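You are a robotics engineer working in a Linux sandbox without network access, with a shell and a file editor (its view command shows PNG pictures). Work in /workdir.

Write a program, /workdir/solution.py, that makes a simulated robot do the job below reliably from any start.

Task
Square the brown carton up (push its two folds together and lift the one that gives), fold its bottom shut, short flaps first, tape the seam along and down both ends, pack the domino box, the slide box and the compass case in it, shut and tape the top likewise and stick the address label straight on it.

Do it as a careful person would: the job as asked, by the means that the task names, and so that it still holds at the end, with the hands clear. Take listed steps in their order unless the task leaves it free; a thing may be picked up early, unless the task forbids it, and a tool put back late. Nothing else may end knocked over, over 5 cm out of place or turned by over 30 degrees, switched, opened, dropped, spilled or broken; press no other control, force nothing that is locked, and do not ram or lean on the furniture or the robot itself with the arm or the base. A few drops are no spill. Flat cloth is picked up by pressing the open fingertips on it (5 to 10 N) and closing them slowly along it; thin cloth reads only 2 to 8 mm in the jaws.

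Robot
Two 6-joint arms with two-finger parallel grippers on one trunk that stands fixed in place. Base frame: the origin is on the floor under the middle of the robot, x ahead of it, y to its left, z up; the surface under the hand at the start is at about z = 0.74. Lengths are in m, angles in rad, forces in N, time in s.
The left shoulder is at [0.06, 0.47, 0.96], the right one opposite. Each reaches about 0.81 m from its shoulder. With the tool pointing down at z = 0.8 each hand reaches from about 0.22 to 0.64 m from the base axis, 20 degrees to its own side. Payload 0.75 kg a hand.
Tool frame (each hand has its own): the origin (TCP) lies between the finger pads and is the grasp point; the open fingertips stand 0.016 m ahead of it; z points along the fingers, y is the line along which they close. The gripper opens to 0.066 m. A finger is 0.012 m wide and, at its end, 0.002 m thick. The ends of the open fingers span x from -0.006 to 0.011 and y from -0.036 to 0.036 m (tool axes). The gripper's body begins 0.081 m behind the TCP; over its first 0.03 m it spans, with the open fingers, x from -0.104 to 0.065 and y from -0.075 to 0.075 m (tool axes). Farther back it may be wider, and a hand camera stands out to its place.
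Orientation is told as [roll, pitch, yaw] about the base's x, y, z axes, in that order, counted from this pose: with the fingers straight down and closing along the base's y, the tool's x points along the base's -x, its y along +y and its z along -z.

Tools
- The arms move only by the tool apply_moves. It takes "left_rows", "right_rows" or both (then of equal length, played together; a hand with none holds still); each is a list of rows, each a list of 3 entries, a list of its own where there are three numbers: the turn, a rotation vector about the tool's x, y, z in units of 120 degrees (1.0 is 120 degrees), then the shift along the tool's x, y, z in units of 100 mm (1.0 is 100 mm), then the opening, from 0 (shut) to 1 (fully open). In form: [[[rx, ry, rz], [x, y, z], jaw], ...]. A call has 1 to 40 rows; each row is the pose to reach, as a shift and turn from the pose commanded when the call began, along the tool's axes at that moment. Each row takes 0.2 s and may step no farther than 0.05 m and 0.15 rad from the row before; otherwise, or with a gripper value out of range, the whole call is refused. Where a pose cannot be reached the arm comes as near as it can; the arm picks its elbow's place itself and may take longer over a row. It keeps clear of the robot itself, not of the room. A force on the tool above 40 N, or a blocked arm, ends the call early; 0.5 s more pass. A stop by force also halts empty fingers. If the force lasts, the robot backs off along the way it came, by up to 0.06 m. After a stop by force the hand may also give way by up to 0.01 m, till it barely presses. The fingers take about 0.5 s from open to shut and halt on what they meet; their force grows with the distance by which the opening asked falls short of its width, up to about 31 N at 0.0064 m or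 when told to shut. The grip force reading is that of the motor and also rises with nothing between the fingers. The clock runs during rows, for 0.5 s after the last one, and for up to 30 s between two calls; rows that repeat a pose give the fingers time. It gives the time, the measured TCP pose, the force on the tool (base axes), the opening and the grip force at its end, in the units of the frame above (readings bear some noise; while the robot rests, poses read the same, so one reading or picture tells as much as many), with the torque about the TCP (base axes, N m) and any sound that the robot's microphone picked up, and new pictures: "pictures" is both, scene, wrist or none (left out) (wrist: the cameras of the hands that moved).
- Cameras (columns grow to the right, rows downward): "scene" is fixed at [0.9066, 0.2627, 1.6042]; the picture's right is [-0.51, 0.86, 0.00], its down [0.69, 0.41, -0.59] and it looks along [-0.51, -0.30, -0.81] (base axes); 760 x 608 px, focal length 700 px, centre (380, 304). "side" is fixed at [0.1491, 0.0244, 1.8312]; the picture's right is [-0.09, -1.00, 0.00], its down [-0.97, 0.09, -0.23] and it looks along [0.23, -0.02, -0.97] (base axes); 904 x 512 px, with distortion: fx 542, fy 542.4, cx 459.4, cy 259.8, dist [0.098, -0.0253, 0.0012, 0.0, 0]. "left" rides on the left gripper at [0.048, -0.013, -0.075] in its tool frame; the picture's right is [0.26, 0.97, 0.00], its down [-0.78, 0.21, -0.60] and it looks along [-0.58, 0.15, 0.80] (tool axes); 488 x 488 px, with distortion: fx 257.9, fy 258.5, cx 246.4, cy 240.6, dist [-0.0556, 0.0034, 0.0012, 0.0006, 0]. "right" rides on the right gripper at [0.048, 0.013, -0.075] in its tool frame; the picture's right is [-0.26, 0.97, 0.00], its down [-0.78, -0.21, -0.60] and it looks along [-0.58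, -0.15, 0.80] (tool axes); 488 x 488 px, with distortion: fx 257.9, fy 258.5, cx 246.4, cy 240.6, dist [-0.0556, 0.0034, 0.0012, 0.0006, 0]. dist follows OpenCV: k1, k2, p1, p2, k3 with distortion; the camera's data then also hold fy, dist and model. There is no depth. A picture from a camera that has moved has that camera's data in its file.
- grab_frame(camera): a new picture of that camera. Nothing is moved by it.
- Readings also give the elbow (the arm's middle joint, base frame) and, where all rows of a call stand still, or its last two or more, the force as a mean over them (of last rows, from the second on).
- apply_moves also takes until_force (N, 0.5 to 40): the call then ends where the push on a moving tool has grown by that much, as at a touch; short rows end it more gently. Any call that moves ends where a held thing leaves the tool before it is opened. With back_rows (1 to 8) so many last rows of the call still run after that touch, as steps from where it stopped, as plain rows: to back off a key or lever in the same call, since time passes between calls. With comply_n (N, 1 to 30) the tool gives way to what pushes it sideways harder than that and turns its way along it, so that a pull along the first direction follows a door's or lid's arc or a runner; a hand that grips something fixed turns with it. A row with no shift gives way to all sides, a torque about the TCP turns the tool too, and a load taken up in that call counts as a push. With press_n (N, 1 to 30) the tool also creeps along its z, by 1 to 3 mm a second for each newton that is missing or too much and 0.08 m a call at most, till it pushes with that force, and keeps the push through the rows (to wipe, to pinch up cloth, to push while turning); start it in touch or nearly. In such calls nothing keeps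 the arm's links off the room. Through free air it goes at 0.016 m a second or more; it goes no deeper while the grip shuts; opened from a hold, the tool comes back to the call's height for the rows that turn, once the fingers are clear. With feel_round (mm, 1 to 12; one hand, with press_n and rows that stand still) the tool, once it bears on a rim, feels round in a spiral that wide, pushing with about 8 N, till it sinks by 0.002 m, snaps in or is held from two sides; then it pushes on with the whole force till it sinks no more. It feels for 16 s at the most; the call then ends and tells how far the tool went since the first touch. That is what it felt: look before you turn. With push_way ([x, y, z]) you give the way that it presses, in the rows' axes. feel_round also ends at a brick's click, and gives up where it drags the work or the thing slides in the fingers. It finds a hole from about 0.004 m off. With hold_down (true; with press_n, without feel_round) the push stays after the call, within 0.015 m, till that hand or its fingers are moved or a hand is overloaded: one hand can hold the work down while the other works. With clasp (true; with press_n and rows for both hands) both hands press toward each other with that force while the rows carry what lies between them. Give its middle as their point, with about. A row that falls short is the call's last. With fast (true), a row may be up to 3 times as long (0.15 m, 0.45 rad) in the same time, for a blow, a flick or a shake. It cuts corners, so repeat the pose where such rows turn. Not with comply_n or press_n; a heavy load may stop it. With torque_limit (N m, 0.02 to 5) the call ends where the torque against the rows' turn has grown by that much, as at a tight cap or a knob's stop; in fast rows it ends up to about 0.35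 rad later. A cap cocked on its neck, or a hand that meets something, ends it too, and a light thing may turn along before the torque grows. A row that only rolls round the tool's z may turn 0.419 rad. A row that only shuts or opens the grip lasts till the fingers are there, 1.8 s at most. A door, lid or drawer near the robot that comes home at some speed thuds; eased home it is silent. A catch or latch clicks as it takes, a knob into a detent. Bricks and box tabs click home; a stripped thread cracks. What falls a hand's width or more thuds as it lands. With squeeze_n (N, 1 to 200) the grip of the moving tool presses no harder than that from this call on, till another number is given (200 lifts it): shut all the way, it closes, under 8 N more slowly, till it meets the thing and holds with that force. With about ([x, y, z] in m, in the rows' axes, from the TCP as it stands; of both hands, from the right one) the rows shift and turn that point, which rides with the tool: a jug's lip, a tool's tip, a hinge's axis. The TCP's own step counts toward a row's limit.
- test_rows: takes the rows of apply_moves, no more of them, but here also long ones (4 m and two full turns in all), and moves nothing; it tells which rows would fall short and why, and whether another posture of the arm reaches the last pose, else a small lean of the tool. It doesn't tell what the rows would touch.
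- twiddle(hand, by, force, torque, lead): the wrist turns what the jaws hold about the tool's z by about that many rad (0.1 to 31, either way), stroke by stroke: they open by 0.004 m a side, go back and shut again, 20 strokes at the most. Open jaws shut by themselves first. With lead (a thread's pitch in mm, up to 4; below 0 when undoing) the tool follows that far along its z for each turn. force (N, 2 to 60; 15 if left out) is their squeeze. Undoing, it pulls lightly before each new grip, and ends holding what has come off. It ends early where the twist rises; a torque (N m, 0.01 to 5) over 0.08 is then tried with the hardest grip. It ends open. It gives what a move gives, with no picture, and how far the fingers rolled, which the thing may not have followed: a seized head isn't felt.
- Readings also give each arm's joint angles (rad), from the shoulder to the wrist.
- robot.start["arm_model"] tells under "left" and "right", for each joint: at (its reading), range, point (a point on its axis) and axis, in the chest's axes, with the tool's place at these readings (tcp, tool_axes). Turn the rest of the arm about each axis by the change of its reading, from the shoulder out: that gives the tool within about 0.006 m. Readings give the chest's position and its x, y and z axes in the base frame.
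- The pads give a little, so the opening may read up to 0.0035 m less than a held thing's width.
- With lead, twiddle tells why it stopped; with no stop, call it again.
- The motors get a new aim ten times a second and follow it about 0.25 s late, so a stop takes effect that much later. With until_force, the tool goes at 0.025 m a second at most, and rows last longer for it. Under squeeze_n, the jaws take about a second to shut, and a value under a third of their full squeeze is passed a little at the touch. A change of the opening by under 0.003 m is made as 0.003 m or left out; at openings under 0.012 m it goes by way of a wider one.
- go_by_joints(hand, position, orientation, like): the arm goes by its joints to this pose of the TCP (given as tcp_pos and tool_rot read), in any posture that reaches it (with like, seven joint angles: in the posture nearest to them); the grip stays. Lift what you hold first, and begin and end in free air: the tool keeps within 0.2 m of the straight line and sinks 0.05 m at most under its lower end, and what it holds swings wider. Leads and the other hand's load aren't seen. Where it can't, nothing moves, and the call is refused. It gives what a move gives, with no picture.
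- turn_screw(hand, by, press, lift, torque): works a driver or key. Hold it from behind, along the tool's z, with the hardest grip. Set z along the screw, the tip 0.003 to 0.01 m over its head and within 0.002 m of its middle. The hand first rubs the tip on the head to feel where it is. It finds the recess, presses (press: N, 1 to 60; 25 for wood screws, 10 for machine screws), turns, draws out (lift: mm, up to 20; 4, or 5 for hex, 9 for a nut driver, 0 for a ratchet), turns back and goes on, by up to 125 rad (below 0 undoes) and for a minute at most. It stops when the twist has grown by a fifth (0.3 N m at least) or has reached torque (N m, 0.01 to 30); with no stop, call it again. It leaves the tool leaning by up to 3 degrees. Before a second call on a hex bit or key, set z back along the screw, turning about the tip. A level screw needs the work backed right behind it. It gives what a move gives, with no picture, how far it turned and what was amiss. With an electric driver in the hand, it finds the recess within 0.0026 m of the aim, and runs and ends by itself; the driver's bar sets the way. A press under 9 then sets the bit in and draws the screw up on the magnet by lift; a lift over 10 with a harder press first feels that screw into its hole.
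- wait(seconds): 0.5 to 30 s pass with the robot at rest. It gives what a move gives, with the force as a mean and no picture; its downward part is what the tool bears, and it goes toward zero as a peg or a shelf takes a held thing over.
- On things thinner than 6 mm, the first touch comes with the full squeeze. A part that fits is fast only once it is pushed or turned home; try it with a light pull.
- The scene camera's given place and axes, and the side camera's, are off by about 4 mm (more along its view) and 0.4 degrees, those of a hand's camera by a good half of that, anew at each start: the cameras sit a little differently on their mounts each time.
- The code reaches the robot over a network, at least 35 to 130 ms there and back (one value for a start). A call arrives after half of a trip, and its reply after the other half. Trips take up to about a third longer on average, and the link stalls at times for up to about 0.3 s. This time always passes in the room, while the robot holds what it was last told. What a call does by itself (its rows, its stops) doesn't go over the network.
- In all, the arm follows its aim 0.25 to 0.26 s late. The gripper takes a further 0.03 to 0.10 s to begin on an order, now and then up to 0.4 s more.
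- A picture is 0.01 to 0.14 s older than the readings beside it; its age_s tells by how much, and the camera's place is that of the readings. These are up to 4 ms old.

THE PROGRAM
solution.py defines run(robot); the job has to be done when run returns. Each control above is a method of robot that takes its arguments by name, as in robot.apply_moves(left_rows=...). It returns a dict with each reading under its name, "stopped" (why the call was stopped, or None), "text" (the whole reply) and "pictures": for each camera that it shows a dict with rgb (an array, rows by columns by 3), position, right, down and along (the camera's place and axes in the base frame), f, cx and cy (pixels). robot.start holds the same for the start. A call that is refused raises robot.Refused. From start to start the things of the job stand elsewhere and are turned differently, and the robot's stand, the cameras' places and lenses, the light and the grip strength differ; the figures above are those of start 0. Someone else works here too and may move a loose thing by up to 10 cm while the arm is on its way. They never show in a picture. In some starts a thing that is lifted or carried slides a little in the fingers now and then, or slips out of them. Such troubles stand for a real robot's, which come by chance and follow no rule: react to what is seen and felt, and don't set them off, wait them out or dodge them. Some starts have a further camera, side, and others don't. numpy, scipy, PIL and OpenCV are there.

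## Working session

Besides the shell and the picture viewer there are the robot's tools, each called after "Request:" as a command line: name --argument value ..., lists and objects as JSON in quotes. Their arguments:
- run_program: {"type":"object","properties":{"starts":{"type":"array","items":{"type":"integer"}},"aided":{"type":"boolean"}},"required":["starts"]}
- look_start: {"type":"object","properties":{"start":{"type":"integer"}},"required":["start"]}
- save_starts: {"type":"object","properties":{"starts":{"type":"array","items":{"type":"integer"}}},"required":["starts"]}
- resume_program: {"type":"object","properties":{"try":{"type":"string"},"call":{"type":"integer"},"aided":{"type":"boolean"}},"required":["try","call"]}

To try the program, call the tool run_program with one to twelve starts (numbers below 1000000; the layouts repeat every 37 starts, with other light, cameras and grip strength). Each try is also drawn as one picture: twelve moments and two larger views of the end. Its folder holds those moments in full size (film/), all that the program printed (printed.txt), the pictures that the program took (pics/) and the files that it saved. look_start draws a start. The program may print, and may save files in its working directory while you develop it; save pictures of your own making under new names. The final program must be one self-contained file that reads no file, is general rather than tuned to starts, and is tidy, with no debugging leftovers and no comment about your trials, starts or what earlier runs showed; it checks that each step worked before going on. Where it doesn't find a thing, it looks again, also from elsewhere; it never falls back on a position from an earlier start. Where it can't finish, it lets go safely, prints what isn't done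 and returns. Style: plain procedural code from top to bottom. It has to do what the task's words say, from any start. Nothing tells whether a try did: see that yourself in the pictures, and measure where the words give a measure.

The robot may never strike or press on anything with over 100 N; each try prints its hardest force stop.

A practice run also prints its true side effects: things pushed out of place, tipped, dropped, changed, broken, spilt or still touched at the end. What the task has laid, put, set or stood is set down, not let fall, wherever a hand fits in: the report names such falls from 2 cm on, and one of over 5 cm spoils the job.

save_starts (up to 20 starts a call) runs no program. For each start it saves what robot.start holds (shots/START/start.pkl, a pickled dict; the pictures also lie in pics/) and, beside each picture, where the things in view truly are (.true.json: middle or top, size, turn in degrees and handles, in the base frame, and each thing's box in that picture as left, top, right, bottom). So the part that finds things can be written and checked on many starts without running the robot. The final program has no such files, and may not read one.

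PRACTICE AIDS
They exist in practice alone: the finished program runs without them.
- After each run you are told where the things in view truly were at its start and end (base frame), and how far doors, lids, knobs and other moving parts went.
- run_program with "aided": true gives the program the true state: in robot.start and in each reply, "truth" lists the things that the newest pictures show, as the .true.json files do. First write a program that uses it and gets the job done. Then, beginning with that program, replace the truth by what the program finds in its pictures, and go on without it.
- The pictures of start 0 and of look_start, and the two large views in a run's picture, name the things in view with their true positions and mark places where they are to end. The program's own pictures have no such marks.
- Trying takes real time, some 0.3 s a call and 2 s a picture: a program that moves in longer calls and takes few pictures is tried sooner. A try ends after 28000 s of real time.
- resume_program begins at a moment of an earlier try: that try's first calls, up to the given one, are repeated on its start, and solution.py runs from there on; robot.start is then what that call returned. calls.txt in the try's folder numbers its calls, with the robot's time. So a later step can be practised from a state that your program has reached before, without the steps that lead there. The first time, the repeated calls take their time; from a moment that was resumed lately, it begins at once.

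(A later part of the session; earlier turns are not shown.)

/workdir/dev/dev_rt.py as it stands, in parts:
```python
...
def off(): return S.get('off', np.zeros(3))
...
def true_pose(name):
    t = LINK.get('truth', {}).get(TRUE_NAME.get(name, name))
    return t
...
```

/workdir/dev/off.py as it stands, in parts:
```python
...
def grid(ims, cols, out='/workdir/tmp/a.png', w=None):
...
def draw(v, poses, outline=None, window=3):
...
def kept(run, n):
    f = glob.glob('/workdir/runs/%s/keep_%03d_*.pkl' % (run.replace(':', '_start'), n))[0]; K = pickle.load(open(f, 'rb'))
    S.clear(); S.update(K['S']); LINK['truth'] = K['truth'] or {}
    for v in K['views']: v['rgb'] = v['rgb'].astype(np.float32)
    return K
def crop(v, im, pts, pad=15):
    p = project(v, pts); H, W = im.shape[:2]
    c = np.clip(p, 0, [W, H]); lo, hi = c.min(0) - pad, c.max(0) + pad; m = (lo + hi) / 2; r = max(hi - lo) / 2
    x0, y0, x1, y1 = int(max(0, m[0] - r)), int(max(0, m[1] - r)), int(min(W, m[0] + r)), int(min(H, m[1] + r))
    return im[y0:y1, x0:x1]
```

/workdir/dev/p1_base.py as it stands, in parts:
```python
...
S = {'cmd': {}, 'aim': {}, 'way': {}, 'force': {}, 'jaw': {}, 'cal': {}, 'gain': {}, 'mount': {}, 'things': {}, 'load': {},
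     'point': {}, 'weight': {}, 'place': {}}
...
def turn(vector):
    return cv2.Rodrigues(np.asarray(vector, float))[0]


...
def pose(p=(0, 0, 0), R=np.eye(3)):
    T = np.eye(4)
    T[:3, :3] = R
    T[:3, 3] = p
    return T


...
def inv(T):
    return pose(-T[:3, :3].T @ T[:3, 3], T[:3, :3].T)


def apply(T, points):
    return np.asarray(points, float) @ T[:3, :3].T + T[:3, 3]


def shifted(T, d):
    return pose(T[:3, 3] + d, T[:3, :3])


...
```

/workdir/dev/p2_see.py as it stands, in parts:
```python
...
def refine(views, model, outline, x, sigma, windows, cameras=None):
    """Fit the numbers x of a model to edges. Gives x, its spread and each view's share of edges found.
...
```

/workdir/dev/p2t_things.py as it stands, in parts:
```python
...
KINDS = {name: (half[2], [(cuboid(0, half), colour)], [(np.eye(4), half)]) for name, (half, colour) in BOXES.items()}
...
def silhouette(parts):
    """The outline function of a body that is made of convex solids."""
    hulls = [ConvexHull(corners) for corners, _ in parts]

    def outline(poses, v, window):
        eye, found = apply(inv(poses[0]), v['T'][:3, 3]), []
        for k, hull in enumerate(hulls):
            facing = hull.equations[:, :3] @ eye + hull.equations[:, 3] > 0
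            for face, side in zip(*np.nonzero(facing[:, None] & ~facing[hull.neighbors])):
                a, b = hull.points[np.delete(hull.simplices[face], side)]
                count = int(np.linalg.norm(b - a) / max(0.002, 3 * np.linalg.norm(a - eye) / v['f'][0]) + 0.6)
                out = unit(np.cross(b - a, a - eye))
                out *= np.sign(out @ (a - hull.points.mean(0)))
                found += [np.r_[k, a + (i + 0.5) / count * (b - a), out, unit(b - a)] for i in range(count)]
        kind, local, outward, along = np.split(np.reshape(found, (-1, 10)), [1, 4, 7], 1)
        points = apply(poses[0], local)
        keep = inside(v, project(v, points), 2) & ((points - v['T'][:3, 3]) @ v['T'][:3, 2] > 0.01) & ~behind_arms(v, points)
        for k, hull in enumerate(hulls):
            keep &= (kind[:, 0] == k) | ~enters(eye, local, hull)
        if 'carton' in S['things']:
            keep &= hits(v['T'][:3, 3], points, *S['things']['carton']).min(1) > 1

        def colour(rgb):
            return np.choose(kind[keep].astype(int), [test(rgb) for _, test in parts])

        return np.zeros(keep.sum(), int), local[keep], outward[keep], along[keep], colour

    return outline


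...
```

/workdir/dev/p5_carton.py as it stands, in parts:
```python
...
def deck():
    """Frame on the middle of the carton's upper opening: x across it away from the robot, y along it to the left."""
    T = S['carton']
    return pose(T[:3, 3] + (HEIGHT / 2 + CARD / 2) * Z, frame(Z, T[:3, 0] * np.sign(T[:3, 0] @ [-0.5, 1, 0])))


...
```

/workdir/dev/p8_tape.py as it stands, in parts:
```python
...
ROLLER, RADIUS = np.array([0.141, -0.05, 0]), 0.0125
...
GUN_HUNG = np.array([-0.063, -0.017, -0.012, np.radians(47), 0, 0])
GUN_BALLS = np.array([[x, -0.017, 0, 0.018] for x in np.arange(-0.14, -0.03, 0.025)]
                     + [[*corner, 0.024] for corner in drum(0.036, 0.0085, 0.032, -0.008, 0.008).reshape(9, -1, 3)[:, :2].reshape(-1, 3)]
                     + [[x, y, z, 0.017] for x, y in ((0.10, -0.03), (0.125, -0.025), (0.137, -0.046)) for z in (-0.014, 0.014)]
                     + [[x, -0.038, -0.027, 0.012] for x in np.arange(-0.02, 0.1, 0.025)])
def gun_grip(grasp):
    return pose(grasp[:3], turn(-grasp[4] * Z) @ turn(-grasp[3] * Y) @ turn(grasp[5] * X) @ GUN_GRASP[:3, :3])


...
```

View /workdir/tmp/a.png

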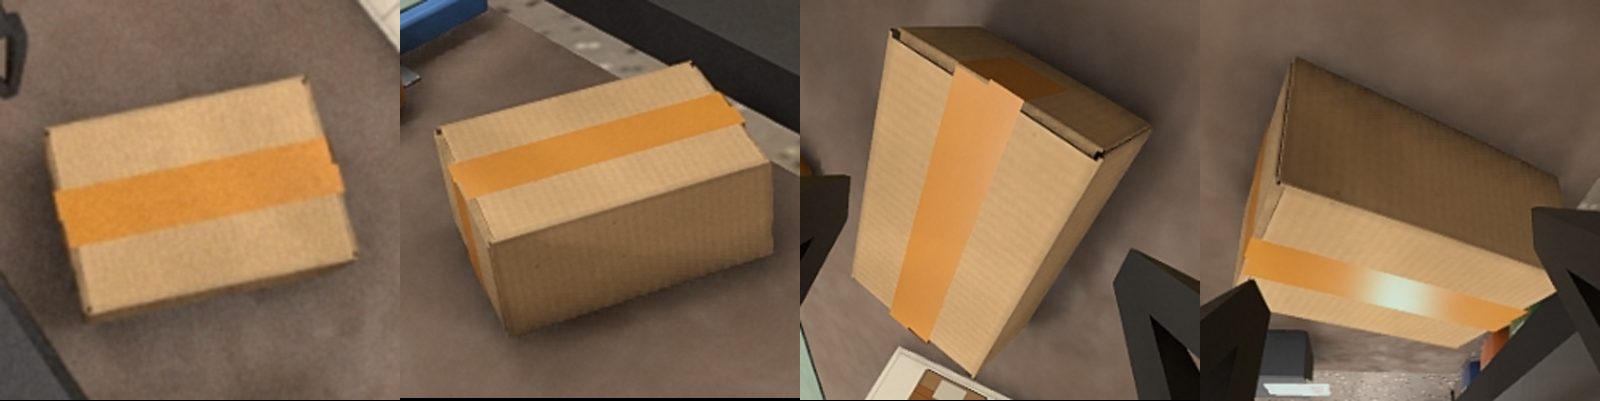

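```bash
cd /workdir/dev; cat off.py; sed -n 165,225p p2_see.py; ls ../runs/075_start2/*.pkl
```

```text
"""offline loader of the solution parts"""
import glob, os, pickle, json, sys
os.chdir('/workdir/dev')
for _f in sorted(glob.glob('/workdir/dev/p[0-9]*.py')) + ['/workdir/dev/dev_rt.py']:
    exec(compile(open(_f).read(), _f, 'exec'))
def log(*a, **k):
    if VERBOSE: print(*a, **k)
VERBOSE = True
def keep(*a): pass
def mark(*a): pass
def things(s):
    T = {}
    for c in ['scene', 'side', 'left', 'right']:
        f = f'/workdir/shots/{s}/pics/000_{c}.true.json'
        if os.path.exists(f):
            for t in json.load(open(f))['things']: T[t['name']] = t
    return T
def start_views(s):
    st = pickle.load(open(f'/workdir/shots/{s}/start.pkl', 'rb')); LINK['last'] = st
    S['cal'] = {n: np.zeros(18 if n in HANDS else 6) for n in st['pictures']}
    S['gain'] = {}
    return {n: view(n, p) for n, p in st['pictures'].items()}
def starts(): return sorted(int(x) for x in os.listdir('/workdir/shots'))
def grid(ims, cols, out='/workdir/tmp/a.png', w=None):
    if w: ims = [cv2.resize(i, (w, int(i.shape[0] * w / i.shape[1])), interpolation=cv2.INTER_AREA if w < i.shape[1] else cv2.INTER_CUBIC) for i in ims]
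    ims = [np.clip(i,0,255) for i in ims]
    ims = [i if i.ndim == 3 else np.dstack([i] * 3) for i in ims]
    W = max(i.shape[1] for i in ims); rows = []
    for k in range(0, len(ims), cols):
        r = ims[k:k + cols]; H = max(i.shape[0] for i in r)
        r = [cv2.copyMakeBorder(i.astype(np.uint8), 0, H - i.shape[0], 0, W - i.shape[1], 0) for i in r] + [np.zeros((H, W, 3), np.uint8)] * (cols - len(r))
        rows.append(np.hstack(r))
    cv2.imwrite(out, np.vstack(rows)[:, :, ::-1])
def draw(v, poses, outline=None, window=3):
    im = np.clip(v['rgb'],0,255).astype(np.uint8)
    body, local, outward, along, colour = (outline or carton_outline)(poses, v, window)
    P = np.einsum('nij,nj->ni', poses[body, :3, :3], local) + poses[body, :3, 3]
    O, A = (np.einsum('nij,nj->ni', poses[body, :3, :3], a) for a in (outward, along))
    if len(P):
        px, n, found, shown = find_edges(v, P, O, A, colour, window); uv = project(v, P)
        good = found & (np.linalg.norm(px - uv, axis=1) < 1.5)
        for p, g in zip(uv, good): cv2.circle(im, tuple(np.round(p * 8).astype(int).tolist()), 10, (0, 255, 0) if g else (255, 0, 255), -1, cv2.LINE_AA, 3)
    return im
def kept(run, n):
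    f = glob.glob('/workdir/runs/%s/keep_%03d_*.pkl' % (run.replace(':', '_start'), n))[0]; K = pickle.load(open(f, 'rb'))
    S.clear(); S.update(K['S']); LINK['truth'] = K['truth'] or {}
    for v in K['views']: v['rgb'] = v['rgb'].astype(np.float32)
    return K
def crop(v, im, pts, pad=15):
    p = project(v, pts); H, W = im.shape[:2]
    c = np.clip(p, 0, [W, H]); lo, hi = c.min(0) - pad, c.max(0) + pad; m = (lo + hi) / 2; r = max(hi - lo) / 2
    x0, y0, x1, y1 = int(max(0, m[0] - r)), int(max(0, m[1] - r)), int(min(W, m[0] + r)), int(min(H, m[1] + r))
    return im[y0:y1, x0:x1]
    arms = np.zeros(votes.shape, np.uint8)
    for hand in HANDS:
        centres, radii = arm_balls(hand, v['q'][hand], v['width'][hand])
        depths = (centres - v['T'][:3, 3]) @ v['T'][:3, 2]
        for pixel, radius, depth in zip(project(v, centres), radii, depths):
            if depth > 0.02 and np.abs(pixel).max() < 3000:
                cv2.circle(arms, tuple(pixel.astype(int).tolist()), int((radius + 0.012) / depth * v['f'][0]), 1, -1)
    _, s, value = hsv(rgb)
    votes[(arms > 0) & ((s < 0.22) | (value < 0.3)) & ((votes < 0) | is_robot(rgb))] = 0
    return votes


def search(layers, centre, reach, yaws, cell=0.004):
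    """Best place on the table for a shape: x, y, yaw, match. A layer is a view, its votes and solids about the shape's foot."""
    half = int(1.5 * max(np.abs(solid).max() for *_, solids in layers for solid in solids) / cell) + 10
    levels = [TABLE + np.mean([solid[:, 2].mean() for solid in solids]) for *_, solids in layers]
    maps = [level_map(v, votes, centre, reach + half * cell, z, cell) for (v, votes, _), z in zip(layers, levels)]
    best = (0, 0, 0, -np.inf)
    for yaw in yaws:
        score = 0
        for (v, _, solids), z, seen in zip(layers, levels, maps):
            eye, mask = v['T'][:3, 3], np.zeros((2 * half + 1,) * 2, np.uint8)
            for solid in solids:
                d = apply(planar(*centre[:2], yaw), solid) - eye
                flat = (eye + d * (z - eye[2]) / np.minimum(d[:, 2:], -0.01))[:, :2] - centre[:2]
                hull = cv2.convexHull(np.round((flat / cell + half) * 8).astype(np.int32))
                cv2.fillConvexPoly(mask, hull, 1, shift=3)
            halo = cv2.dilate(mask, np.ones((9, 9), np.uint8)) - mask
            template = mask / max(1, mask.sum()) - 0.6 * halo / max(1, halo.sum())
            score = score + cv2.matchTemplate(seen, template.astype(np.float32), cv2.TM_CCORR) / (1.6 * len(layers))
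        row, col = np.unravel_index(np.argmax(score), score.shape)
        if score[row, col] > best[3]:
            middle = (len(score) - 1) / 2
            best = (centre[0] + (col - middle) * cell, centre[1] + (row - middle) * cell, yaw, score[row, col])
    return best


def find_edges(v, points, outward, along, colour, window):
    """Near each projected edge point, the step out of the colour: pixel, normal, found, could be seen."""
    if 'soft' not in v:
        v['soft'] = cv2.GaussianBlur(v['rgb'].astype(np.float32), (0, 0), 0.8)
    pixels = project(v, points)
    t = project(v, points + 1e-3 * along) - pixels
    n = t[:, ::-1] * [1, -1] / (np.linalg.norm(t, axis=1)[:, None] + 1e-9)
    n *= np.where(np.sum(n * (project(v, points + 1e-3 * outward) - pixels), 1) < 0, -1, 1)[:, None]
    offsets = np.arange(-2 * window - 6, 2 * window + 7) / 2
    line = pixels[:, None] + offsets[:, None] * n[:, None]
    profile = sample(v['soft'], line)
    own, robot, shown = colour(profile), is_robot(profile), inside(v, line, 1)
    a, b = profile[:, 4:-8], profile[:, 8:-4]
    step = np.linalg.norm(a - b, axis=2) / (np.linalg.norm(a + b, axis=2) / 2 + 60)
    valid = own[:, :-12] & shown[:, :-12] & shown[:, 12:] & ~(robot[:, 12:] & (window > 5))
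    score = step * valid * np.where(own[:, 12:], 0.7 if colour is is_card else 0.15, 1) * np.exp(-0.5 * (offsets[6:-6] / window) ** 2)
    k = np.clip(score.argmax(1), 1, score.shape[1] - 2)
    low, top, high = (step[np.arange(len(k)), k + i] for i in (-1, 0, 1))
    found = (score[np.arange(len(k)), k] > 0.035) & (top >= 0.97 * low) & (top >= 0.97 * high)
    fine = np.clip((high - low) / (2 * np.maximum(2 * top - low - high, 1e-6)), -1, 1)
    middle = len(offsets) // 2
    return pixels + (offsets[6:-6][k] + fine / 2)[:, None] * n, n, found, shown[:, middle] & ~robot[:, middle - 6]


../runs/075_start2/keep_725_gun.pkl
../runs/075_start2/keep_730_fit.pkl
../runs/075_start2/keep_736_fit.pkl
../runs/075_start2/keep_740_gun.pkl
../runs/075_start2/keep_778_gun.pkl
../runs/075_start2/keep_801_gun.pkl
../runs/075_start2/keep_816_fit.pkl
../runs/075_start2/keep_820_tape.pkl
../runs/075_start2/keep_838_label.pkl
../runs/075_start2/keep_843_fit.pkl
../runs/075_start2/keep_846_label.pkl
../runs/075_start2/keep_878_fit.pkl
../runs/075_start2/keep_884_fit.pkl
../runs/075_start2/mark_13.pkl
../runs/075_start2/mark_14.pkl
../runs/075_start2/mark_15.pkl
../runs/075_start2/mark_label.pkl
../runs/075_start2/mark_near.pkl
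../runs/075_start2/mark_wall.pkl
```

```bash
cd /workdir/dev; cat > /tmp/g1.py <<'E'
exec(open('/workdir/dev/off.py').read())
ims=[]
for n in (725,740,778,801):
    K=kept('075:2',n); T=(K['T']@inv(gun_grip(K['g'])))[None]; o=silhouette(KINDS['tape gun'][1])
    ims.append(draw(K['views'][2],T,o))
for n in (725,740,778,801):
    K=kept('075:2',n); T=(K['T']@inv(gun_grip(K['g'])))[None]; o=silhouette(KINDS['tape gun'][1]); v=K['views'][1]
    ims.append(crop(v,draw(v,T,o),apply(T[0],GUN_BALLS[:,:3])))
grid(ims,4,w=440)
E
python3 /tmp/g1.py
```

```text
(no output)
```

View /workdir/tmp/a.png

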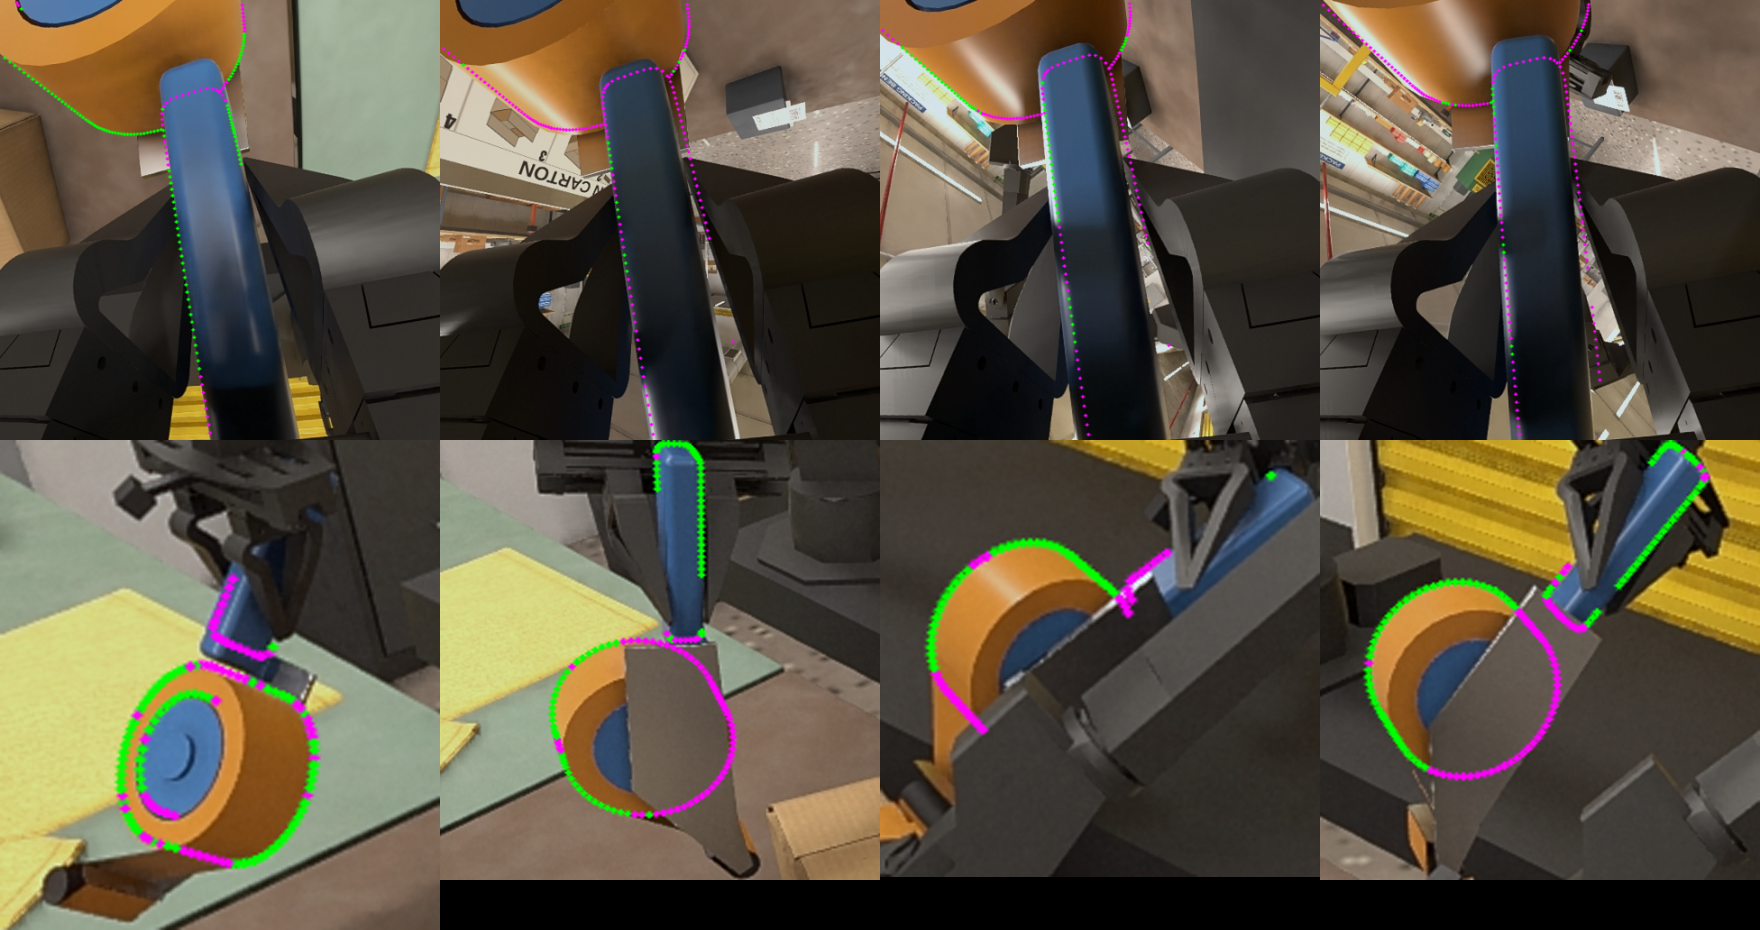

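```bash
cd /workdir/dev; sed -n 1,39p p2t_things.py | cut -c1-160; cat > /tmp/g2.py <<'E'
exec(open('/workdir/dev/off.py').read())
PLATE=np.array([[x,y,z] for x,y in ((-0.024,0.012),(0.075,0.012),(0.147,-0.045),(0.141,-0.058),(-0.024,-0.04)) for z in (-0.028,-0.025)])
def sil(parts):
    o=silhouette(parts); hull=ConvexHull(PLATE)
    def outline(poses,v,window):
        b,l,ow,al,c=o(poses,v,window)
        return b,l,ow,al,c
    return o
def nothing(rgb): return np.zeros(rgb.shape[:-1],bool)
def true_roller(T):
    t = true_pose('tape gun'); D=inv(deck())
    c, h = apply(inv(T), t['centre'] + off()), apply(inv(T), t['handles'][0] + off())
    v = c - h; yaw = np.arctan2(v[1], v[0]) - np.arctan2(0.017, 0.093); pit = np.arctan2(-v[2], np.hypot(v[0], v[1]))
    return apply(D @ T @ pose(c, turn([0, 0, yaw]) @ turn([0, pit, 0])), ROLLER)
parts=KINDS['tape gun'][1]+[(PLATE,None)]
for run in ('069:2','073:2','074:2','075:2'):
  for f in sorted(glob.glob('/workdir/runs/%s/keep_*_gun.pkl'%run.replace(':','_start'))):
    n=int(f.split('_')[-2]); K=kept(run,n); views=K['views']; T=K['T']; out='%s %d'%(run,n)
    if not true_pose('tape gun'): continue
    g0=S.get('grasp',GUN_HUNG); tw=np.round(np.degrees(K['g'][4])/4)*4; Ts=[v['T'].copy() for v in views]
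    for sd in (0,0.003):
        t0=time.time()
        x,sp,c=refine(views,lambda x:(shifted(T,x[6:])@inv(gun_grip(x[:6])))[None],silhouette(parts),np.r_[g0[:4],np.radians(tw),0,0,0,0],[0.006,0.002,0.006,0.06,0.06,0.02,sd,sd,sd],[30,20,12,8,5,3,3],lambda x:Ts[:-1]+[shifted(Ts[-1],x[6:])])
        G=T@inv(gun_grip(x[:6])); tr=true_roller(G)
        out+=' | %s %s e%s %s %.2f'%(np.round(x[:3]*1000).astype(int),np.degrees(x[3:5]).round().astype(int),np.round((apply(inv(deck())@G,ROLLER)-tr)*1000).astype(int),np.round((apply(inv(deck())@shifted(G,x[6:]),ROLLER)-tr)*1000).astype(int) if sd else '',c[:,0].sum()/(c[:,1].sum()+20))
    print(' '.join(out.split()),'%.1fs'%(time.time()-t0))
E
python3 - <<'E'
s=open('/workdir/dev/p2t_things.py').read()
s=s.replace('''    """The outline function of a body that is made of convex solids."""
    hulls = [ConvexHull(corners) for corners, _ in parts]
''','''    """The outline function of a body that is made of convex solids. Those without a colour come last and only hide the others."""
    hulls, tests = [ConvexHull(corners) for corners, _ in parts], [test for _, test in parts if test]
''').replace("""        for k, hull in enumerate(hulls):
            facing""","""        for k, hull in enumerate(hulls[:len(tests)]):
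            facing""").replace("[test(rgb) for _, test in parts])","[test(rgb) for test in tests])")
open('/workdir/dev/p2t_things.py','w').write(s)
E
python3 /tmp/g2.py
```

```text
# -------------------------------------------------------- the other things

def tinted(low, high, least):
    """Test for a range of hues (degrees) with some saturation."""
    def colour(rgb):
        h, s, v = hsv(rgb)
        return ((h - low) % 360 < high - low) & (s > least) & (v > 0.12)
    return colour


def is_white(rgb):
    _, s, v = hsv(rgb)
    return (s < 0.17) & (v > 0.6)


def is_slate(rgb):
    return (rgb[..., 2] > 0.93 * rgb[..., 0]) & (rgb[..., 2] > 0.9 * rgb[..., 1]) & (hsv(rgb)[2] < 0.55)


def is_table(rgb):
    r, g, b = np.moveaxis(np.log(rgb + 1), -1, 0)
    return (r - g > 0.09) & (r - g < 0.3) & (g - b > 0.07) & (g - b < 0.3)


def cuboid(middle, half, rounding=0.0):
    """Corners of a block whose edges may be rounded."""
    ways = np.array([unit(np.array(w) + 1e-9) for w in np.ndindex(3, 3, 3) if max(w) == 2]) if rounding else np.zeros((1, 3))
    signs = np.array(list(np.ndindex(2, 2, 2))) * 2 - 1
    return (middle + signs[:, None] * (np.subtract(half, rounding) + rounding * ways)).reshape(-1, 3)


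def drum(x, y, radius, low, high):
    return np.array([[x + radius * np.cos(a), y + radius * np.sin(a), z] for a in np.radians(np.arange(0, 360, 10)) for z in (low, high)])


def printed(colour):
    return lambda rgb: colour(rgb) | is_white(rgb)
069:2 380 | [-66 -16 -12] [47 -1] e[1 0 1] 0.63 | [-66 -16 -11] [47 0] e[ 1 1 -1] [ 4 -1 1] 0.74 0.5s
069:2 395 | [-70 -18 -12] [53 1] e[-1 -5 -2] 0.31 | [-70 -19 -12] [53 1] e[-2 -4 -2] [-1 -1 0] 0.48 0.4s
069:2 401 | [-69 -19 -15] [53 10] e[ 5 -1 0] 0.27 | [-72 -21 -9] [52 10] e[ 8 -1 -3] [7 2 2] 0.35 0.5s
069:2 408 | [-70 -17 -15] [48 5] e[ 0 -1 1] 0.34 | [-72 -17 -15] [48 6] e[-2 -6 1] [-1 -2 1] 0.52 0.3s
069:2 417 | [-72 -21 -8] [42 9] e[ 0 0 -1] 0.29 | [-69 -19 -14] [43 10] e[-3 2 2] [-4 3 -2] 0.36 0.3s
069:2 421 | [-71 -23 -4] [35 11] e[-8 1 -2] 0.32 | [-72 -22 -7] [35 11] e[-10 1 -3] [-7 2 -2] 0.32 0.3s
069:2 425 | [-74 -21 -8] [33 -3] e[-6 0 0] 0.38 | [-73 -23 -6] [32 -4] e[-7 3 -2] [-8 2 -2] 0.40 0.3s
069:2 429 | [-73 -22 -6] [32 -4] e[-7 1 1] 0.31 | [-74 -20 -11] [35 -3] e[ 0 -3 3] [-3 -2 1] 0.41 0.3s
069:2 433 | [-76 -16 -17] [ 27 -13] e[ 2 -2 1] 0.40 | [-76 -15 -13] [ 27 -12] e[ 5 -4 1] [ 0 -4 2] 0.40 0.3s
069:2 437 | [-77 -11 -17] [ 23 -14] e[ 2 -8 7] 0.30 | [-74 -12 -17] [ 21 -16] e[-5 1 3] [-8 -2 0] 0.36 0.3s
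069:2 442 | [-76 -12 -17] [ 23 -16] e[ 2 -1 -1] 0.35 | [-74 -13 -16] [ 23 -16] e[ 5 -2 2] [ 4 -5 2] 0.42 0.3s
069:2 448 | [-76 -13 -16] [ 24 -11] e[ 8 -4 1] 0.31 | [-75 -13 -16] [ 22 -11] e[ 1 -2 1] [ 0 -2 -1] 0.30 0.4s
073:2 380 | [-67 -17 -11] [48 -1] e[1 0 1] 0.65 | [-67 -17 -11] [49 0] e[ 1 1 -2] [ 4 -1 0] 0.75 0.3s
073:2 395 | [-67 -16 -21] [54 3] e[ 3 -7 -3] 0.36 | [-66 -15 -22] [52 2] e[-3 -5 -2] [-4 -3 -4] 0.40 0.3s
073:2 423 | [-69 -18 -11] [49 3] e[ 0 -6 -4] 0.40 | [-68 -19 -11] [49 2] e[ 0 -5 -3] [ 0 -1 -1] 0.53 0.3s
073:2 464 | [-69 -15 -15] [49 1] e[-3 -3 2] 0.49 | [-72 -17 -9] [49 1] e[ 3 -7 3] [-3 -3 1] 0.54 0.4s
074:2 380 | [-67 -17 -12] [48 -1] e[ 1 -1 1] 0.65 | [-67 -17 -11] [48 0] e[ 1 1 -1] [ 3 -2 0] 0.75 0.4s
074:2 432 | [-76 -17 -18] [50 0] e[-1 -3 1] 0.41 | [-78 -17 -17] [50 0] e[-1 -6 2] [-1 -3 2] 0.46 0.3s
074:2 450 | [-77 -14 -18] [42 -4] e[-6 -4 4] 0.27 | [-79 -16 -17] [44 -5] e[ 0 -6 2] [ 1 -3 1] 0.36 0.4s
074:2 725 | [-65 -16 -12] [47 0] e[0 0 0] 0.61 | [-65 -16 -11] [47 0] e[-1 1 -1] [ 2 -2 0] 0.76 0.4s
074:2 775 | [-72 -16 -18] [48 1] e[-2 -3 2] 0.48 | [-73 -17 -16] [48 0] e[ 0 -6 2] [-1 -4 2] 0.49 0.4s
074:2 793 | [-71 -15 -17] [43 -5] e[ 0 -3 2] 0.40 | [-75 -14 -21] [42 -6] e[-10 -3 -2] [-7 -1 -1] 0.40 0.3s
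075:2 725 | [-64 -16 -12] [47 0] e[-1 0 0] 0.61 | [-65 -16 -11] [47 0] e[-1 1 -1] [ 2 -1 0] 0.75 0.3s
075:2 740 | [-65 -17 -17] [51 2] e[ 6 -8 -2] 0.28 | [-66 -19 -12] [48 1] e[ 1 -6 -3] [ 0 -3 -2] 0.41 0.3s
075:2 778 | [-72 -16 -18] [49 0] e[-2 -4 1] 0.48 | [-73 -17 -15] [49 0] e[ 1 -6 2] [-2 -4 2] 0.51 0.3s
075:2 801 | [-72 -14 -19] [42 -7] e[-8 0 -1] 0.35 | [-75 -14 -20] [43 -6] e[-7 -4 -2] [-4 -2 0] 0.38 0.3s
```

```bash
cd /workdir/runs; for d in 066_start9 066_start2 074_start2 075_start2; do ls -l --time-style=full-iso $d/mark_*.pkl $d/solution.py $d/film.png | awk '{print $7,$9}' | cut -c1-8,19- | sort | tr '\n' ' '; echo; done; grep -h STEP 066_start9/log.txt 066_start2/log.txt 074_start2/log.txt | cut -c1-70; nproc; uptime
```

```text
00:00:00 066_start9/film.png 14:42:51 066_start9/solution.py 14:44:06 066_start9/mark_1.pkl 14:44:11 066_start9/mark_2.pkl 14:44:12 066_start9/mark_3.pkl 14:46:41 066_start9/mark_4.pkl 14:47:17 066_start9/mark_5.pkl 
00:00:00 066_start2/film.png 14:42:50 066_start2/solution.py 14:44:15 066_start2/mark_1.pkl 14:44:22 066_start2/mark_2.pkl 14:45:17 066_start2/mark_3.pkl 14:47:55 066_start2/mark_4.pkl 14:48:35 066_start2/mark_5.pkl 
00:00:00 074_start2/film.png 17:57:51 074_start2/solution.py 18:00:53 074_start2/mark_8.pkl 18:01:50 074_start2/mark_9.pkl 18:04:22 074_start2/mark_10.pkl 18:08:29 074_start2/mark_11.pkl 18:09:19 074_start2/mark_12.pkl 18:10:10 074_start2/mark_wall.pkl 18:11:56 074_start2/mark_near.pkl 18:13:18 074_start2/mark_13.pkl 18:14:51 074_start2/mark_14.pkl 18:15:20 074_start2/mark_15.pkl 
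00:00:00 075_start2/film.png 18:19:08 075_start2/solution.py 18:29:16 075_start2/mark_wall.pkl 18:31:01 075_start2/mark_near.pkl 18:32:13 075_start2/mark_13.pkl 18:32:44 075_start2/mark_label.pkl 18:34:22 075_start2/mark_14.pkl 18:34:50 075_start2/mark_15.pkl 
STEP 0 finding the carton done t=91 real 73 
STEP 1 finding the other things done t=91 real 6 
STEP 2 making room done t=91 real 0 
STEP 3 squaring the carton done t=218 real 149 
STEP 4 standing it up done t=253 real 36 
STEP 0 finding the carton done t=110 real 83 
STEP 1 finding the other things done t=110 real 6 
STEP 2 making room done t=171 real 55 
STEP 3 squaring the carton done t=309 real 159 
STEP 4 standing it up done t=344 real 40 
STEP 7 taping its bottom done t=677 real 182 
STEP 8 turning it over done t=730 real 57 
STEP 9 packing done t=852 real 152 
STEP 10 folding its top done t=998 real 247 
STEP 11 turning it again done t=1032 real 50 
STEP 12 taping its top done t=1166 real 239 
STEP 13 labelling done t=1250 real 93 
STEP 14 putting the tape gun back done t=1280 real 29 
2
 18:42:08 up 16:59,  0 users,  load average: 0.31, 0.19, 0.11
```

```bash
cd /workdir/dev; cat p5_carton.py p6_room.py
```

```text
# ------------------------------------------------------ finding the carton

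def note_carton(T, shape=None):
    S['carton'] = T
    if shape is not None:
        S['shape'] = np.array(shape, float)
    S['things']['carton'] = (plates(T, S['shape']), PLATES)


def on_table(T, lift=0.0, shape=None):
    lowest = block_corners(plates(T, S['shape'] if shape is None else shape), PLATES)[..., 2].min()
    return shifted(T, (TABLE + lift - lowest) * Z)


def fit_carton(views, T, shape, doubt, reach=0.0):
    """Fit the carton's pose, and its shape within the doubt (degrees) about each angle; with a reach, search for it first."""
    lower, upper = (slice(5, 9), slice(1, 5))[::1 if T[2, 2] > 0 else -1]
    doubt = np.array(doubt, float)
    if abs(T[2, 2]) > 0.9:
        doubt[lower] = 0.5 * (shape[lower] < 1)
        doubt[upper][1::2] *= shape[upper][::2].max() < 1.4
    if reach:
        solids = block_corners(plates(T, shape), PLATES) - np.r_[T[:2, 3], TABLE]
        layers = [(v, colour_votes(v, is_card), solids) for v in views if v['name'] not in HANDS]
        x, y, yaw, _ = search(layers, T[:2, 3], reach, np.radians(np.arange(-44, 45, 4)), 0.005)
        T = pose([x, y, T[2, 3]], turn(yaw * Z) @ T[:3, :3])

    def placed(x):
        return pose(T[:3, 3] + x[:3], turn(x[3:6]) @ T[:3, :3])

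    sigma = np.r_[0.01, 0.01, 0.0015, 0.008, 0.008, 0.06, np.radians(doubt)]
    x, spread, counts = refine(views, lambda x: plates(placed(x), x[6:]), carton_outline, np.r_[np.zeros(6), shape], sigma,
                               [16, 12, 8, 5, 3, 3])
    report_carton(views, placed(x), x[6:], spread, counts)  # DEV
    return counts[:, 0].sum() / (counts[:, 1].sum() + 20), placed(x), x[6:]


def flap_support(v, votes, poses, flap):
    """How well a picture bears a flap out: by its edges, and by card where it is and nothing else would be."""
    T, eye = poses[flap], v['T'][:3, 3]
    body, *edges, colour = carton_outline(poses, v, 4)
    own = (body == flap) & (np.abs(edges[0][:, 1] + np.sign(7.5 - flap) * FLAP / 2) > 0.015)
    local, outward, along = (a[own] @ T[:3, :3].T for a in edges)
    pixels, _, found, shown = find_edges(v, local + T[:3, 3], outward, along, colour, 4)
    miss = np.linalg.norm(pixels - project(v, local + T[:3, 3]), axis=1)
    face = apply(T, lattice((-1, 1), (-1, 1), 0, 10) * (PLATES[flap] - 0.005))
    others, pixels = hits(eye, face, np.delete(poses, flap, 0), np.delete(PLATES, flap, 0)).min(1), project(v, face)
    card = sample(votes, pixels) * inside(v, pixels) * (others > 1)
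    area = np.where(np.isinf(others), card, np.minimum(card, 0)).sum() * abs(unit(eye - T[:3, 3]) @ T[:3, 2])
    return np.sum(found * np.exp(-(miss / 3) ** 2)) - 0.3 * shown.sum() + area


def read_flaps(views):
    """Try all angles for each upper flap, and note those that the pictures bear out best."""
    votes = [colour_votes(v, is_card) for v in views]
    for flap in upper_flaps():
        angles, scores = np.r_[np.degrees(S['shape'][flap - 3]), -20:100:4], []
        for angle in angles:
            poses = plates(S['carton'], np.where(np.arange(9) == flap - 3, np.radians(angle), S['shape']))
            scores.append(sum(flap_support(v, seen, poses, flap) for v, seen in zip(views, votes)))
        log('   flap', flap, *['%d:%.0f' % (angles[k], scores[k]) for k in [0, *np.argsort(scores)[:-4:-1]]])  # DEV
        if max(scores) > scores[0] + 6:
            set_flaps([flap], [angles[np.argmax(scores)]])


def see_carton(doubt=(2,) + (4,) * 8, guesses=(), flaps=False):
    """Look at the carton from where the hands are and note how it is. Gives the share of its edges that were found."""
    views = look(*fixed_cameras(), *HANDS)
    best = fit_carton(views, S['carton'], S['shape'], doubt)
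    for T, shape in [(S['carton'], S['shape']), *guesses]:
        if best[0] < (0.7 if guesses else 0.55):
            best = max(best, fit_carton(views, T, shape, doubt, 0.13), key=lambda fit: fit[0])
    keep('fit', pack_views(views))  # DEV
    if flaps and best[0] > 0.25:
        note_carton(*best[1:])
        read_flaps(views)
        best = fit_carton(views, S['carton'], S['shape'], doubt)
    if best[0] > 0.4:
        note_carton(*best[1:])
    return best[0]


def find_carton(doubt=(6,) + (6,) * 8, guesses=(), flaps=False):
    """Stand back and look at the carton from both sides."""
    for distance in (0.36, 0.45):
        watch(S['carton'][:3, 3], distance=distance)
        if see_carton(doubt, guesses, flaps) > 0.4:
            return
    raise Failed('the carton is not as it should be')


def meet_carton(prepare, doubt=(2,) + (4,) * 8):
    """Let the hands go to the carton and look at it; begin anew where it has been moved. Gives the hands' paths."""
    for _ in range(4):
        before = S['carton']
        paths = prepare()
        if see_carton(doubt) < 0.3:
            find_carton()
            continue
        distance, angle = gap(before, S['carton'])
        if distance < 0.012 and angle < 0.08:
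            change = S['carton'] @ inv(before)
            change = planar(*(S['carton'] - planar(0, 0, yaw_of(change)) @ before)[:2, 3], yaw_of(change), 0)
            return [[change @ T for T in path] for path in paths]
    raise Failed('the carton does not stay in place')


def deck():
    """Frame on the middle of the carton's upper opening: x across it away from the robot, y along it to the left."""
    T = S['carton']
    return pose(T[:3, 3] + (HEIGHT / 2 + CARD / 2) * Z, frame(Z, T[:3, 0] * np.sign(T[:3, 0] @ [-0.5, 1, 0])))


def upper_flaps():
    """Plate numbers of the upper flaps: near, far, right and left."""
    normals = plates(S['carton'], S['shape'])[:4, :3, 2] @ deck()[:3, :2]
    return (4 if S['carton'][2, 2] > 0 else 8) + np.c_[normals.argmin(0), normals.argmax(0)].ravel()


def set_flaps(flaps, angles):
    shape = S['shape'].copy()
    shape[np.array(flaps) - 3] = np.radians(angles)
    note_carton(S['carton'], shape)


def around(*touched):
    """The obstacles without these plates of the carton."""
    poses, halves = obstacles(['carton'])
    return tuple(np.concatenate([a, np.delete(b, touched, 0)]) for a, b in zip((poses, halves), S['things']['carton']))


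# ------------------------------------------------------------- making room

SITE, STAND = np.array([0.362, -0.015]), np.array([0.35, -0.025])
ALONG, TURNED = np.radians(90), np.radians(157)
FOLD = (LENGTH + BREADTH) / 2
GUN_GRASP = pose([-0.058, -0.017, -0.008], DOWN @ rot(Z, 180))
# Where each box goes in the carton: across it, along it, the height of its foot and its tilt in degrees.
STOWAGE = {'domino box': (0.003, -0.033, 0.762, -8), 'slide box': (0.015, 0.033, 0.762, 8), 'compass case': (0.02, 0, 0.788, 0)}


def gun_grasps(gun):
    """Ways to the gun's handle, and on along the arc on which it swings down against the hand."""
    paths = []
    for yaw in (0, -5, 5, -10, 10):
        T = gun @ pose(GUN_GRASP[:3, 3], rot(Z, yaw) @ GUN_GRASP[:3, :3])
        arc = [shifted(T, 0.2 * np.sin(a) * Z + 0.2 * (1 - np.cos(a)) * T[:3, 0]) for a in np.radians([0, 15, 30, 45, 58])]
        paths.append([shifted(T, 0.08 * Z)] + arc)
    return paths


def plan_gun(gun, count=6):
    blocks = obstacles(['tape gun', 'table'])
    options = [choose('right', [path[:count]], blocks, 0.8) for path in gun_grasps(gun)]
    return max(options, key=lambda option: min(option[0], 0.1))


def box_grasp(name, along, lean):
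    """Tool pose in a box's frame, with the fingers down its long sides."""
    return tip([along, 0, BOXES[name][0][2] - 0.014], rot(Y, -lean) @ DOWN)


def plan_packing(name, T):
    options = [(plan_box(name, T, [box_grasp(name, 0.043 - STOWAGE[name][0], lean)]), lean) for lean in (28, 22, 34)]
    return max(options, key=lambda option: min(option[0][0], 0.15))[0]


def plan_box(name, T, grasps):
    blocks = obstacles([name])
    paths = [[shifted(T @ pose(R=rot(Z, half)) @ G, d * Z) for d in (0.06, 0)] for G in grasps for half in (0, 180)]
    return choose(hand_for(T[:3, 3]), paths, blocks, 1)


def handy(name, T):
    """Whether a thing can be taken from this place while the carton stands at its site."""
    if name == 'tape gun':
        S['things']['site'] = ([planar(*SITE, TURNED)], [np.array([0.12, 0.085, 0.2])])
        mark = plan_gun(T)[0]
    else:
        S['things']['site'] = ([planar(*SITE, ALONG)], [np.array([0.125, 0.09, 0.18])])
        mark = plan_packing(name, T)[0]
    del S['things']['site']
    return mark > 0.06


def balls_over(T, half, radius):
    """Balls that cover the footprint of a block."""
    spans = [np.linspace(-h, h, int(h / radius) + 2) for h in half[:2]]
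    points = apply(T, np.stack(np.meshgrid(*spans, [0]), -1).reshape(-1, 3))
    return np.c_[points[:, :2], np.full((len(points), 2), [TABLE + 0.015, radius])]


def thing_balls(name, T, radius):
    return np.vstack([balls_over(T @ P, half, radius) for P, half in KINDS[name][2]])


def room_of(name, T, zone):
    """Distance of a thing in some pose from a zone that is given as balls."""
    blocks = np.array([T @ P for P, _ in KINDS[name][2]]), np.array([half for _, half in KINDS[name][2]])
    return distances(zone[:, :3], zone[:, 3], blocks).min()


def site_zone():
    return np.vstack([[*SITE, TABLE + 0.025, 0.156], balls_over(planar(*STAND, ALONG), [0.13, 0.078], 0.012)])


def free_place(name, zone, ignore=()):
    """The nearest pose on the table for a thing, outside the zone and clear of the other things."""
    now = S['place'][name]
    others = [thing_balls(n, T, 0.008 if name == 'tape gun' else 0.02) for n, T in S['place'].items() if n not in (name, *ignore)]
    zone = np.vstack([zone, *others])
    places = [(x, y) for x in np.arange(0.27, 0.6, 0.015) for y in np.arange(0.12, 0.6, 0.015) * np.sign(now[1, 3])]
    for x, y in sorted(places, key=lambda p: np.hypot(*(p - now[:2, 3]))):
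        for yaw in (0,) if name == 'tape gun' else (0, 0.5, -0.5, 1, -1, 1.5):
            T = planar(x, y, yaw_of(now) + yaw, now[2, 3])
            foot = thing_balls(name, T, 0.05)[:, :2]
            if np.max(foot @ S['table'][:, :2].T + S['table'][:, 2]) < 0 and room_of(name, T, zone) > 0.006 and handy(name, T):
                return T
    raise Failed('there is no free place for the %s' % name)


def take_box(name, plan):
    """Grasp a box and lift it; gives the hand and its grasp."""
    for _ in range(4):
        hand, half = hand_for(S['place'][name][:3, 3]), BOXES[name][0]
        above, T = approach(hand, name, plan, 1)
        for goal, step in ((shifted(T, 0.022 * Z), 0.015), (T, 0.008)):
            move(**{hand: goal}, step=step)
            settle(**{hand: goal}, tries=2)
        grip(**{hand: 0}, rest=5)
        if holds(hand, 2 * half[1]) and move(**{hand: above}, step=0.012) and holds(hand, 2 * half[1]):
            G = inv(S['place'].pop(name)) @ T
            del S['things'][name]
            S['load'][hand] = np.c_[apply(inv(G), np.outer(np.linspace(-1, 1, 5), X * (half[0] - 0.02))), [0.033] * 5]
            return hand, G
        grip(**{hand: 1})
        move(**{hand: above})
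    raise Failed('the %s can not be grasped' % name)


def holds(hand, size):
    return abs(width(hand) - size + 0.0015) < 0.007


def shift_box(name, goal):
    hand, half = hand_for(goal[:3, 3]), BOXES[name][0]
    grasps = [box_grasp(name, along * (half[0] - 0.018), lean) for along in (0, 1, -1) for lean in (0, 20, 40, -20)]

    def plan(T):
        options = [(plan_box(name, T, [G]), plan_box(name, goal, [G])[0], G) for G in grasps]
        return max(options, key=lambda o: min(o[0][0], o[1], 0.25) - abs(o[2][0, 3]))[0]

    hand, G = take_box(name, plan)
    paths = [[shifted(goal @ pose(R=rot(Z, a)) @ G, d * Z) for d in (0.06, 0.001)] for a in (0, 180)]
    note_thing(name, goal)
    mark, q, (above, T) = choose(hand, paths, obstacles([name]), 0.85, first=-1)
    travel(hand, q[0], None, 0.012, [name])
    del S['load'][hand]
    move(**{hand: T}, step=0.01)
    settle(**{hand: T}, tries=1)
    grip(**{hand: 1})
    move(**{hand: above}, step=0.015)
    find_thing(name, look(*fixed_cameras(), hand), [(goal[:2, 3], 0.05), (goal[:2, 3], 0.3)])


def shift_gun(goal):
    """Slide the gun over the table by its handle."""
    above, T = approach('right', 'tape gun', lambda gun: plan_gun(gun, 2), 0.8)
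    move(right=T, step=0.015)
    settle(right=T)
    grip(right=0, rest=5)
    check(holds('right', 0.022), 'the tape gun can not be grasped')
    end = min((goal @ pose(GUN_GRASP[:3, 3], rot(Z, yaw) @ GUN_GRASP[:3, :3]) for yaw in range(-20, 21, 5)),
              key=lambda E: gap(E, goal @ GUN_GRASP)[1] + (10 if follow('right', [E]) is None else 0))
    move(right=end, step=0.01)
    grip(right=0.8)
    move(right=shifted(end, 0.08 * Z), step=0.02)
    find_thing('tape gun', look(*fixed_cameras(), 'right'), [(goal[:2, 3], 0.1)])


def flat_place():
    return planar(*S['carton'][:2, 3], yaw_of(S['carton']))


def flat_zone(start, goal):
    """Balls over all the room that sliding and squaring the flat carton takes."""
    balls = [balls_over(between(start, goal, t), [FOLD - 0.008, HEIGHT / 2 + FLAP - 0.008], 0.012) for t in (0.3, 0.65, 1)]
    balls.append(balls_over(goal @ pose([slide_of(goal) - BREADTH / 2, 0, 0]), [LENGTH / 2, HEIGHT / 2 + FLAP - 0.008], 0.012))
    for hand, T in zip(HANDS, at_folds(goal, 0.008, 0)):
        q = min(postures(hand, T), key=lambda q: -q[4])
        centres, radii = arm_balls(hand, q, 0.066 * (hand == 'right'))
        balls.append(np.c_[centres, radii + 0.002])
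    return np.vstack(balls)


def choose_flat_site():
    """Where to square the carton with the least to be moved out of the way, and the zone to be clear."""
    start, options = flat_place(), []
    for x, y, yaw in [(x, y, yaw) for x, yaw in ((0.458, -90), (0.47, -90), (0.455, -82), (0.44, -82)) for y in np.arange(-0.08, 0.1, 0.01)]:
        goal = planar(x, y, np.radians(yaw))
        zone = flat_zone(start, goal)
        rooms = {name: room_of(name, T, zone) for name, T in S['place'].items()}
        cost = sum({'label': 9, 'tape gun': 2}.get(name, 1) for name, room in rooms.items() if room < 0)
        cost += 300 * max(0, 0.008 - rooms['label']) + 5 * abs(y - 0.04) + 5 * abs(x - 0.458) + 0.02 * abs(yaw + 90)
        options.append((cost, goal, zone))
    return min(options, key=lambda option: option[0])[1:]


def clear_zone(zone, keep_off=np.zeros((0, 4))):
    """Move the boxes and the gun out of a zone, and to where they are easily taken."""
    def astray(name):
        return name in S['place'] and (room_of(name, S['place'][name], zone) < 0 or not handy(name, S['place'][name]))

    gun = S['place'].get('tape gun')
    goal = free_place('tape gun', np.vstack([zone, keep_off]), ['compass case']) if astray('tape gun') else None
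    if goal is not None:
        zone = np.vstack([zone] + [thing_balls('tape gun', between(gun, goal, t), 0.012) for t in (0.5, 1)])
    for name in ('compass case', 'slide box', 'domino box'):
        if astray(name):
            shift_box(name, free_place(name, np.vstack([zone, keep_off])))
    if goal is not None:
        S.setdefault('home', gun)
        shift_gun(goal)


def make_room():
    S['flat site'], zone = choose_flat_site()
    log('site', S['flat site'][:2, 3], np.degrees(yaw_of(S['flat site'])))  # DEV
    clear_zone(np.vstack([zone, site_zone()]), balls_over(flat_place(), [FOLD, HEIGHT / 2 + FLAP], 0.012))
```

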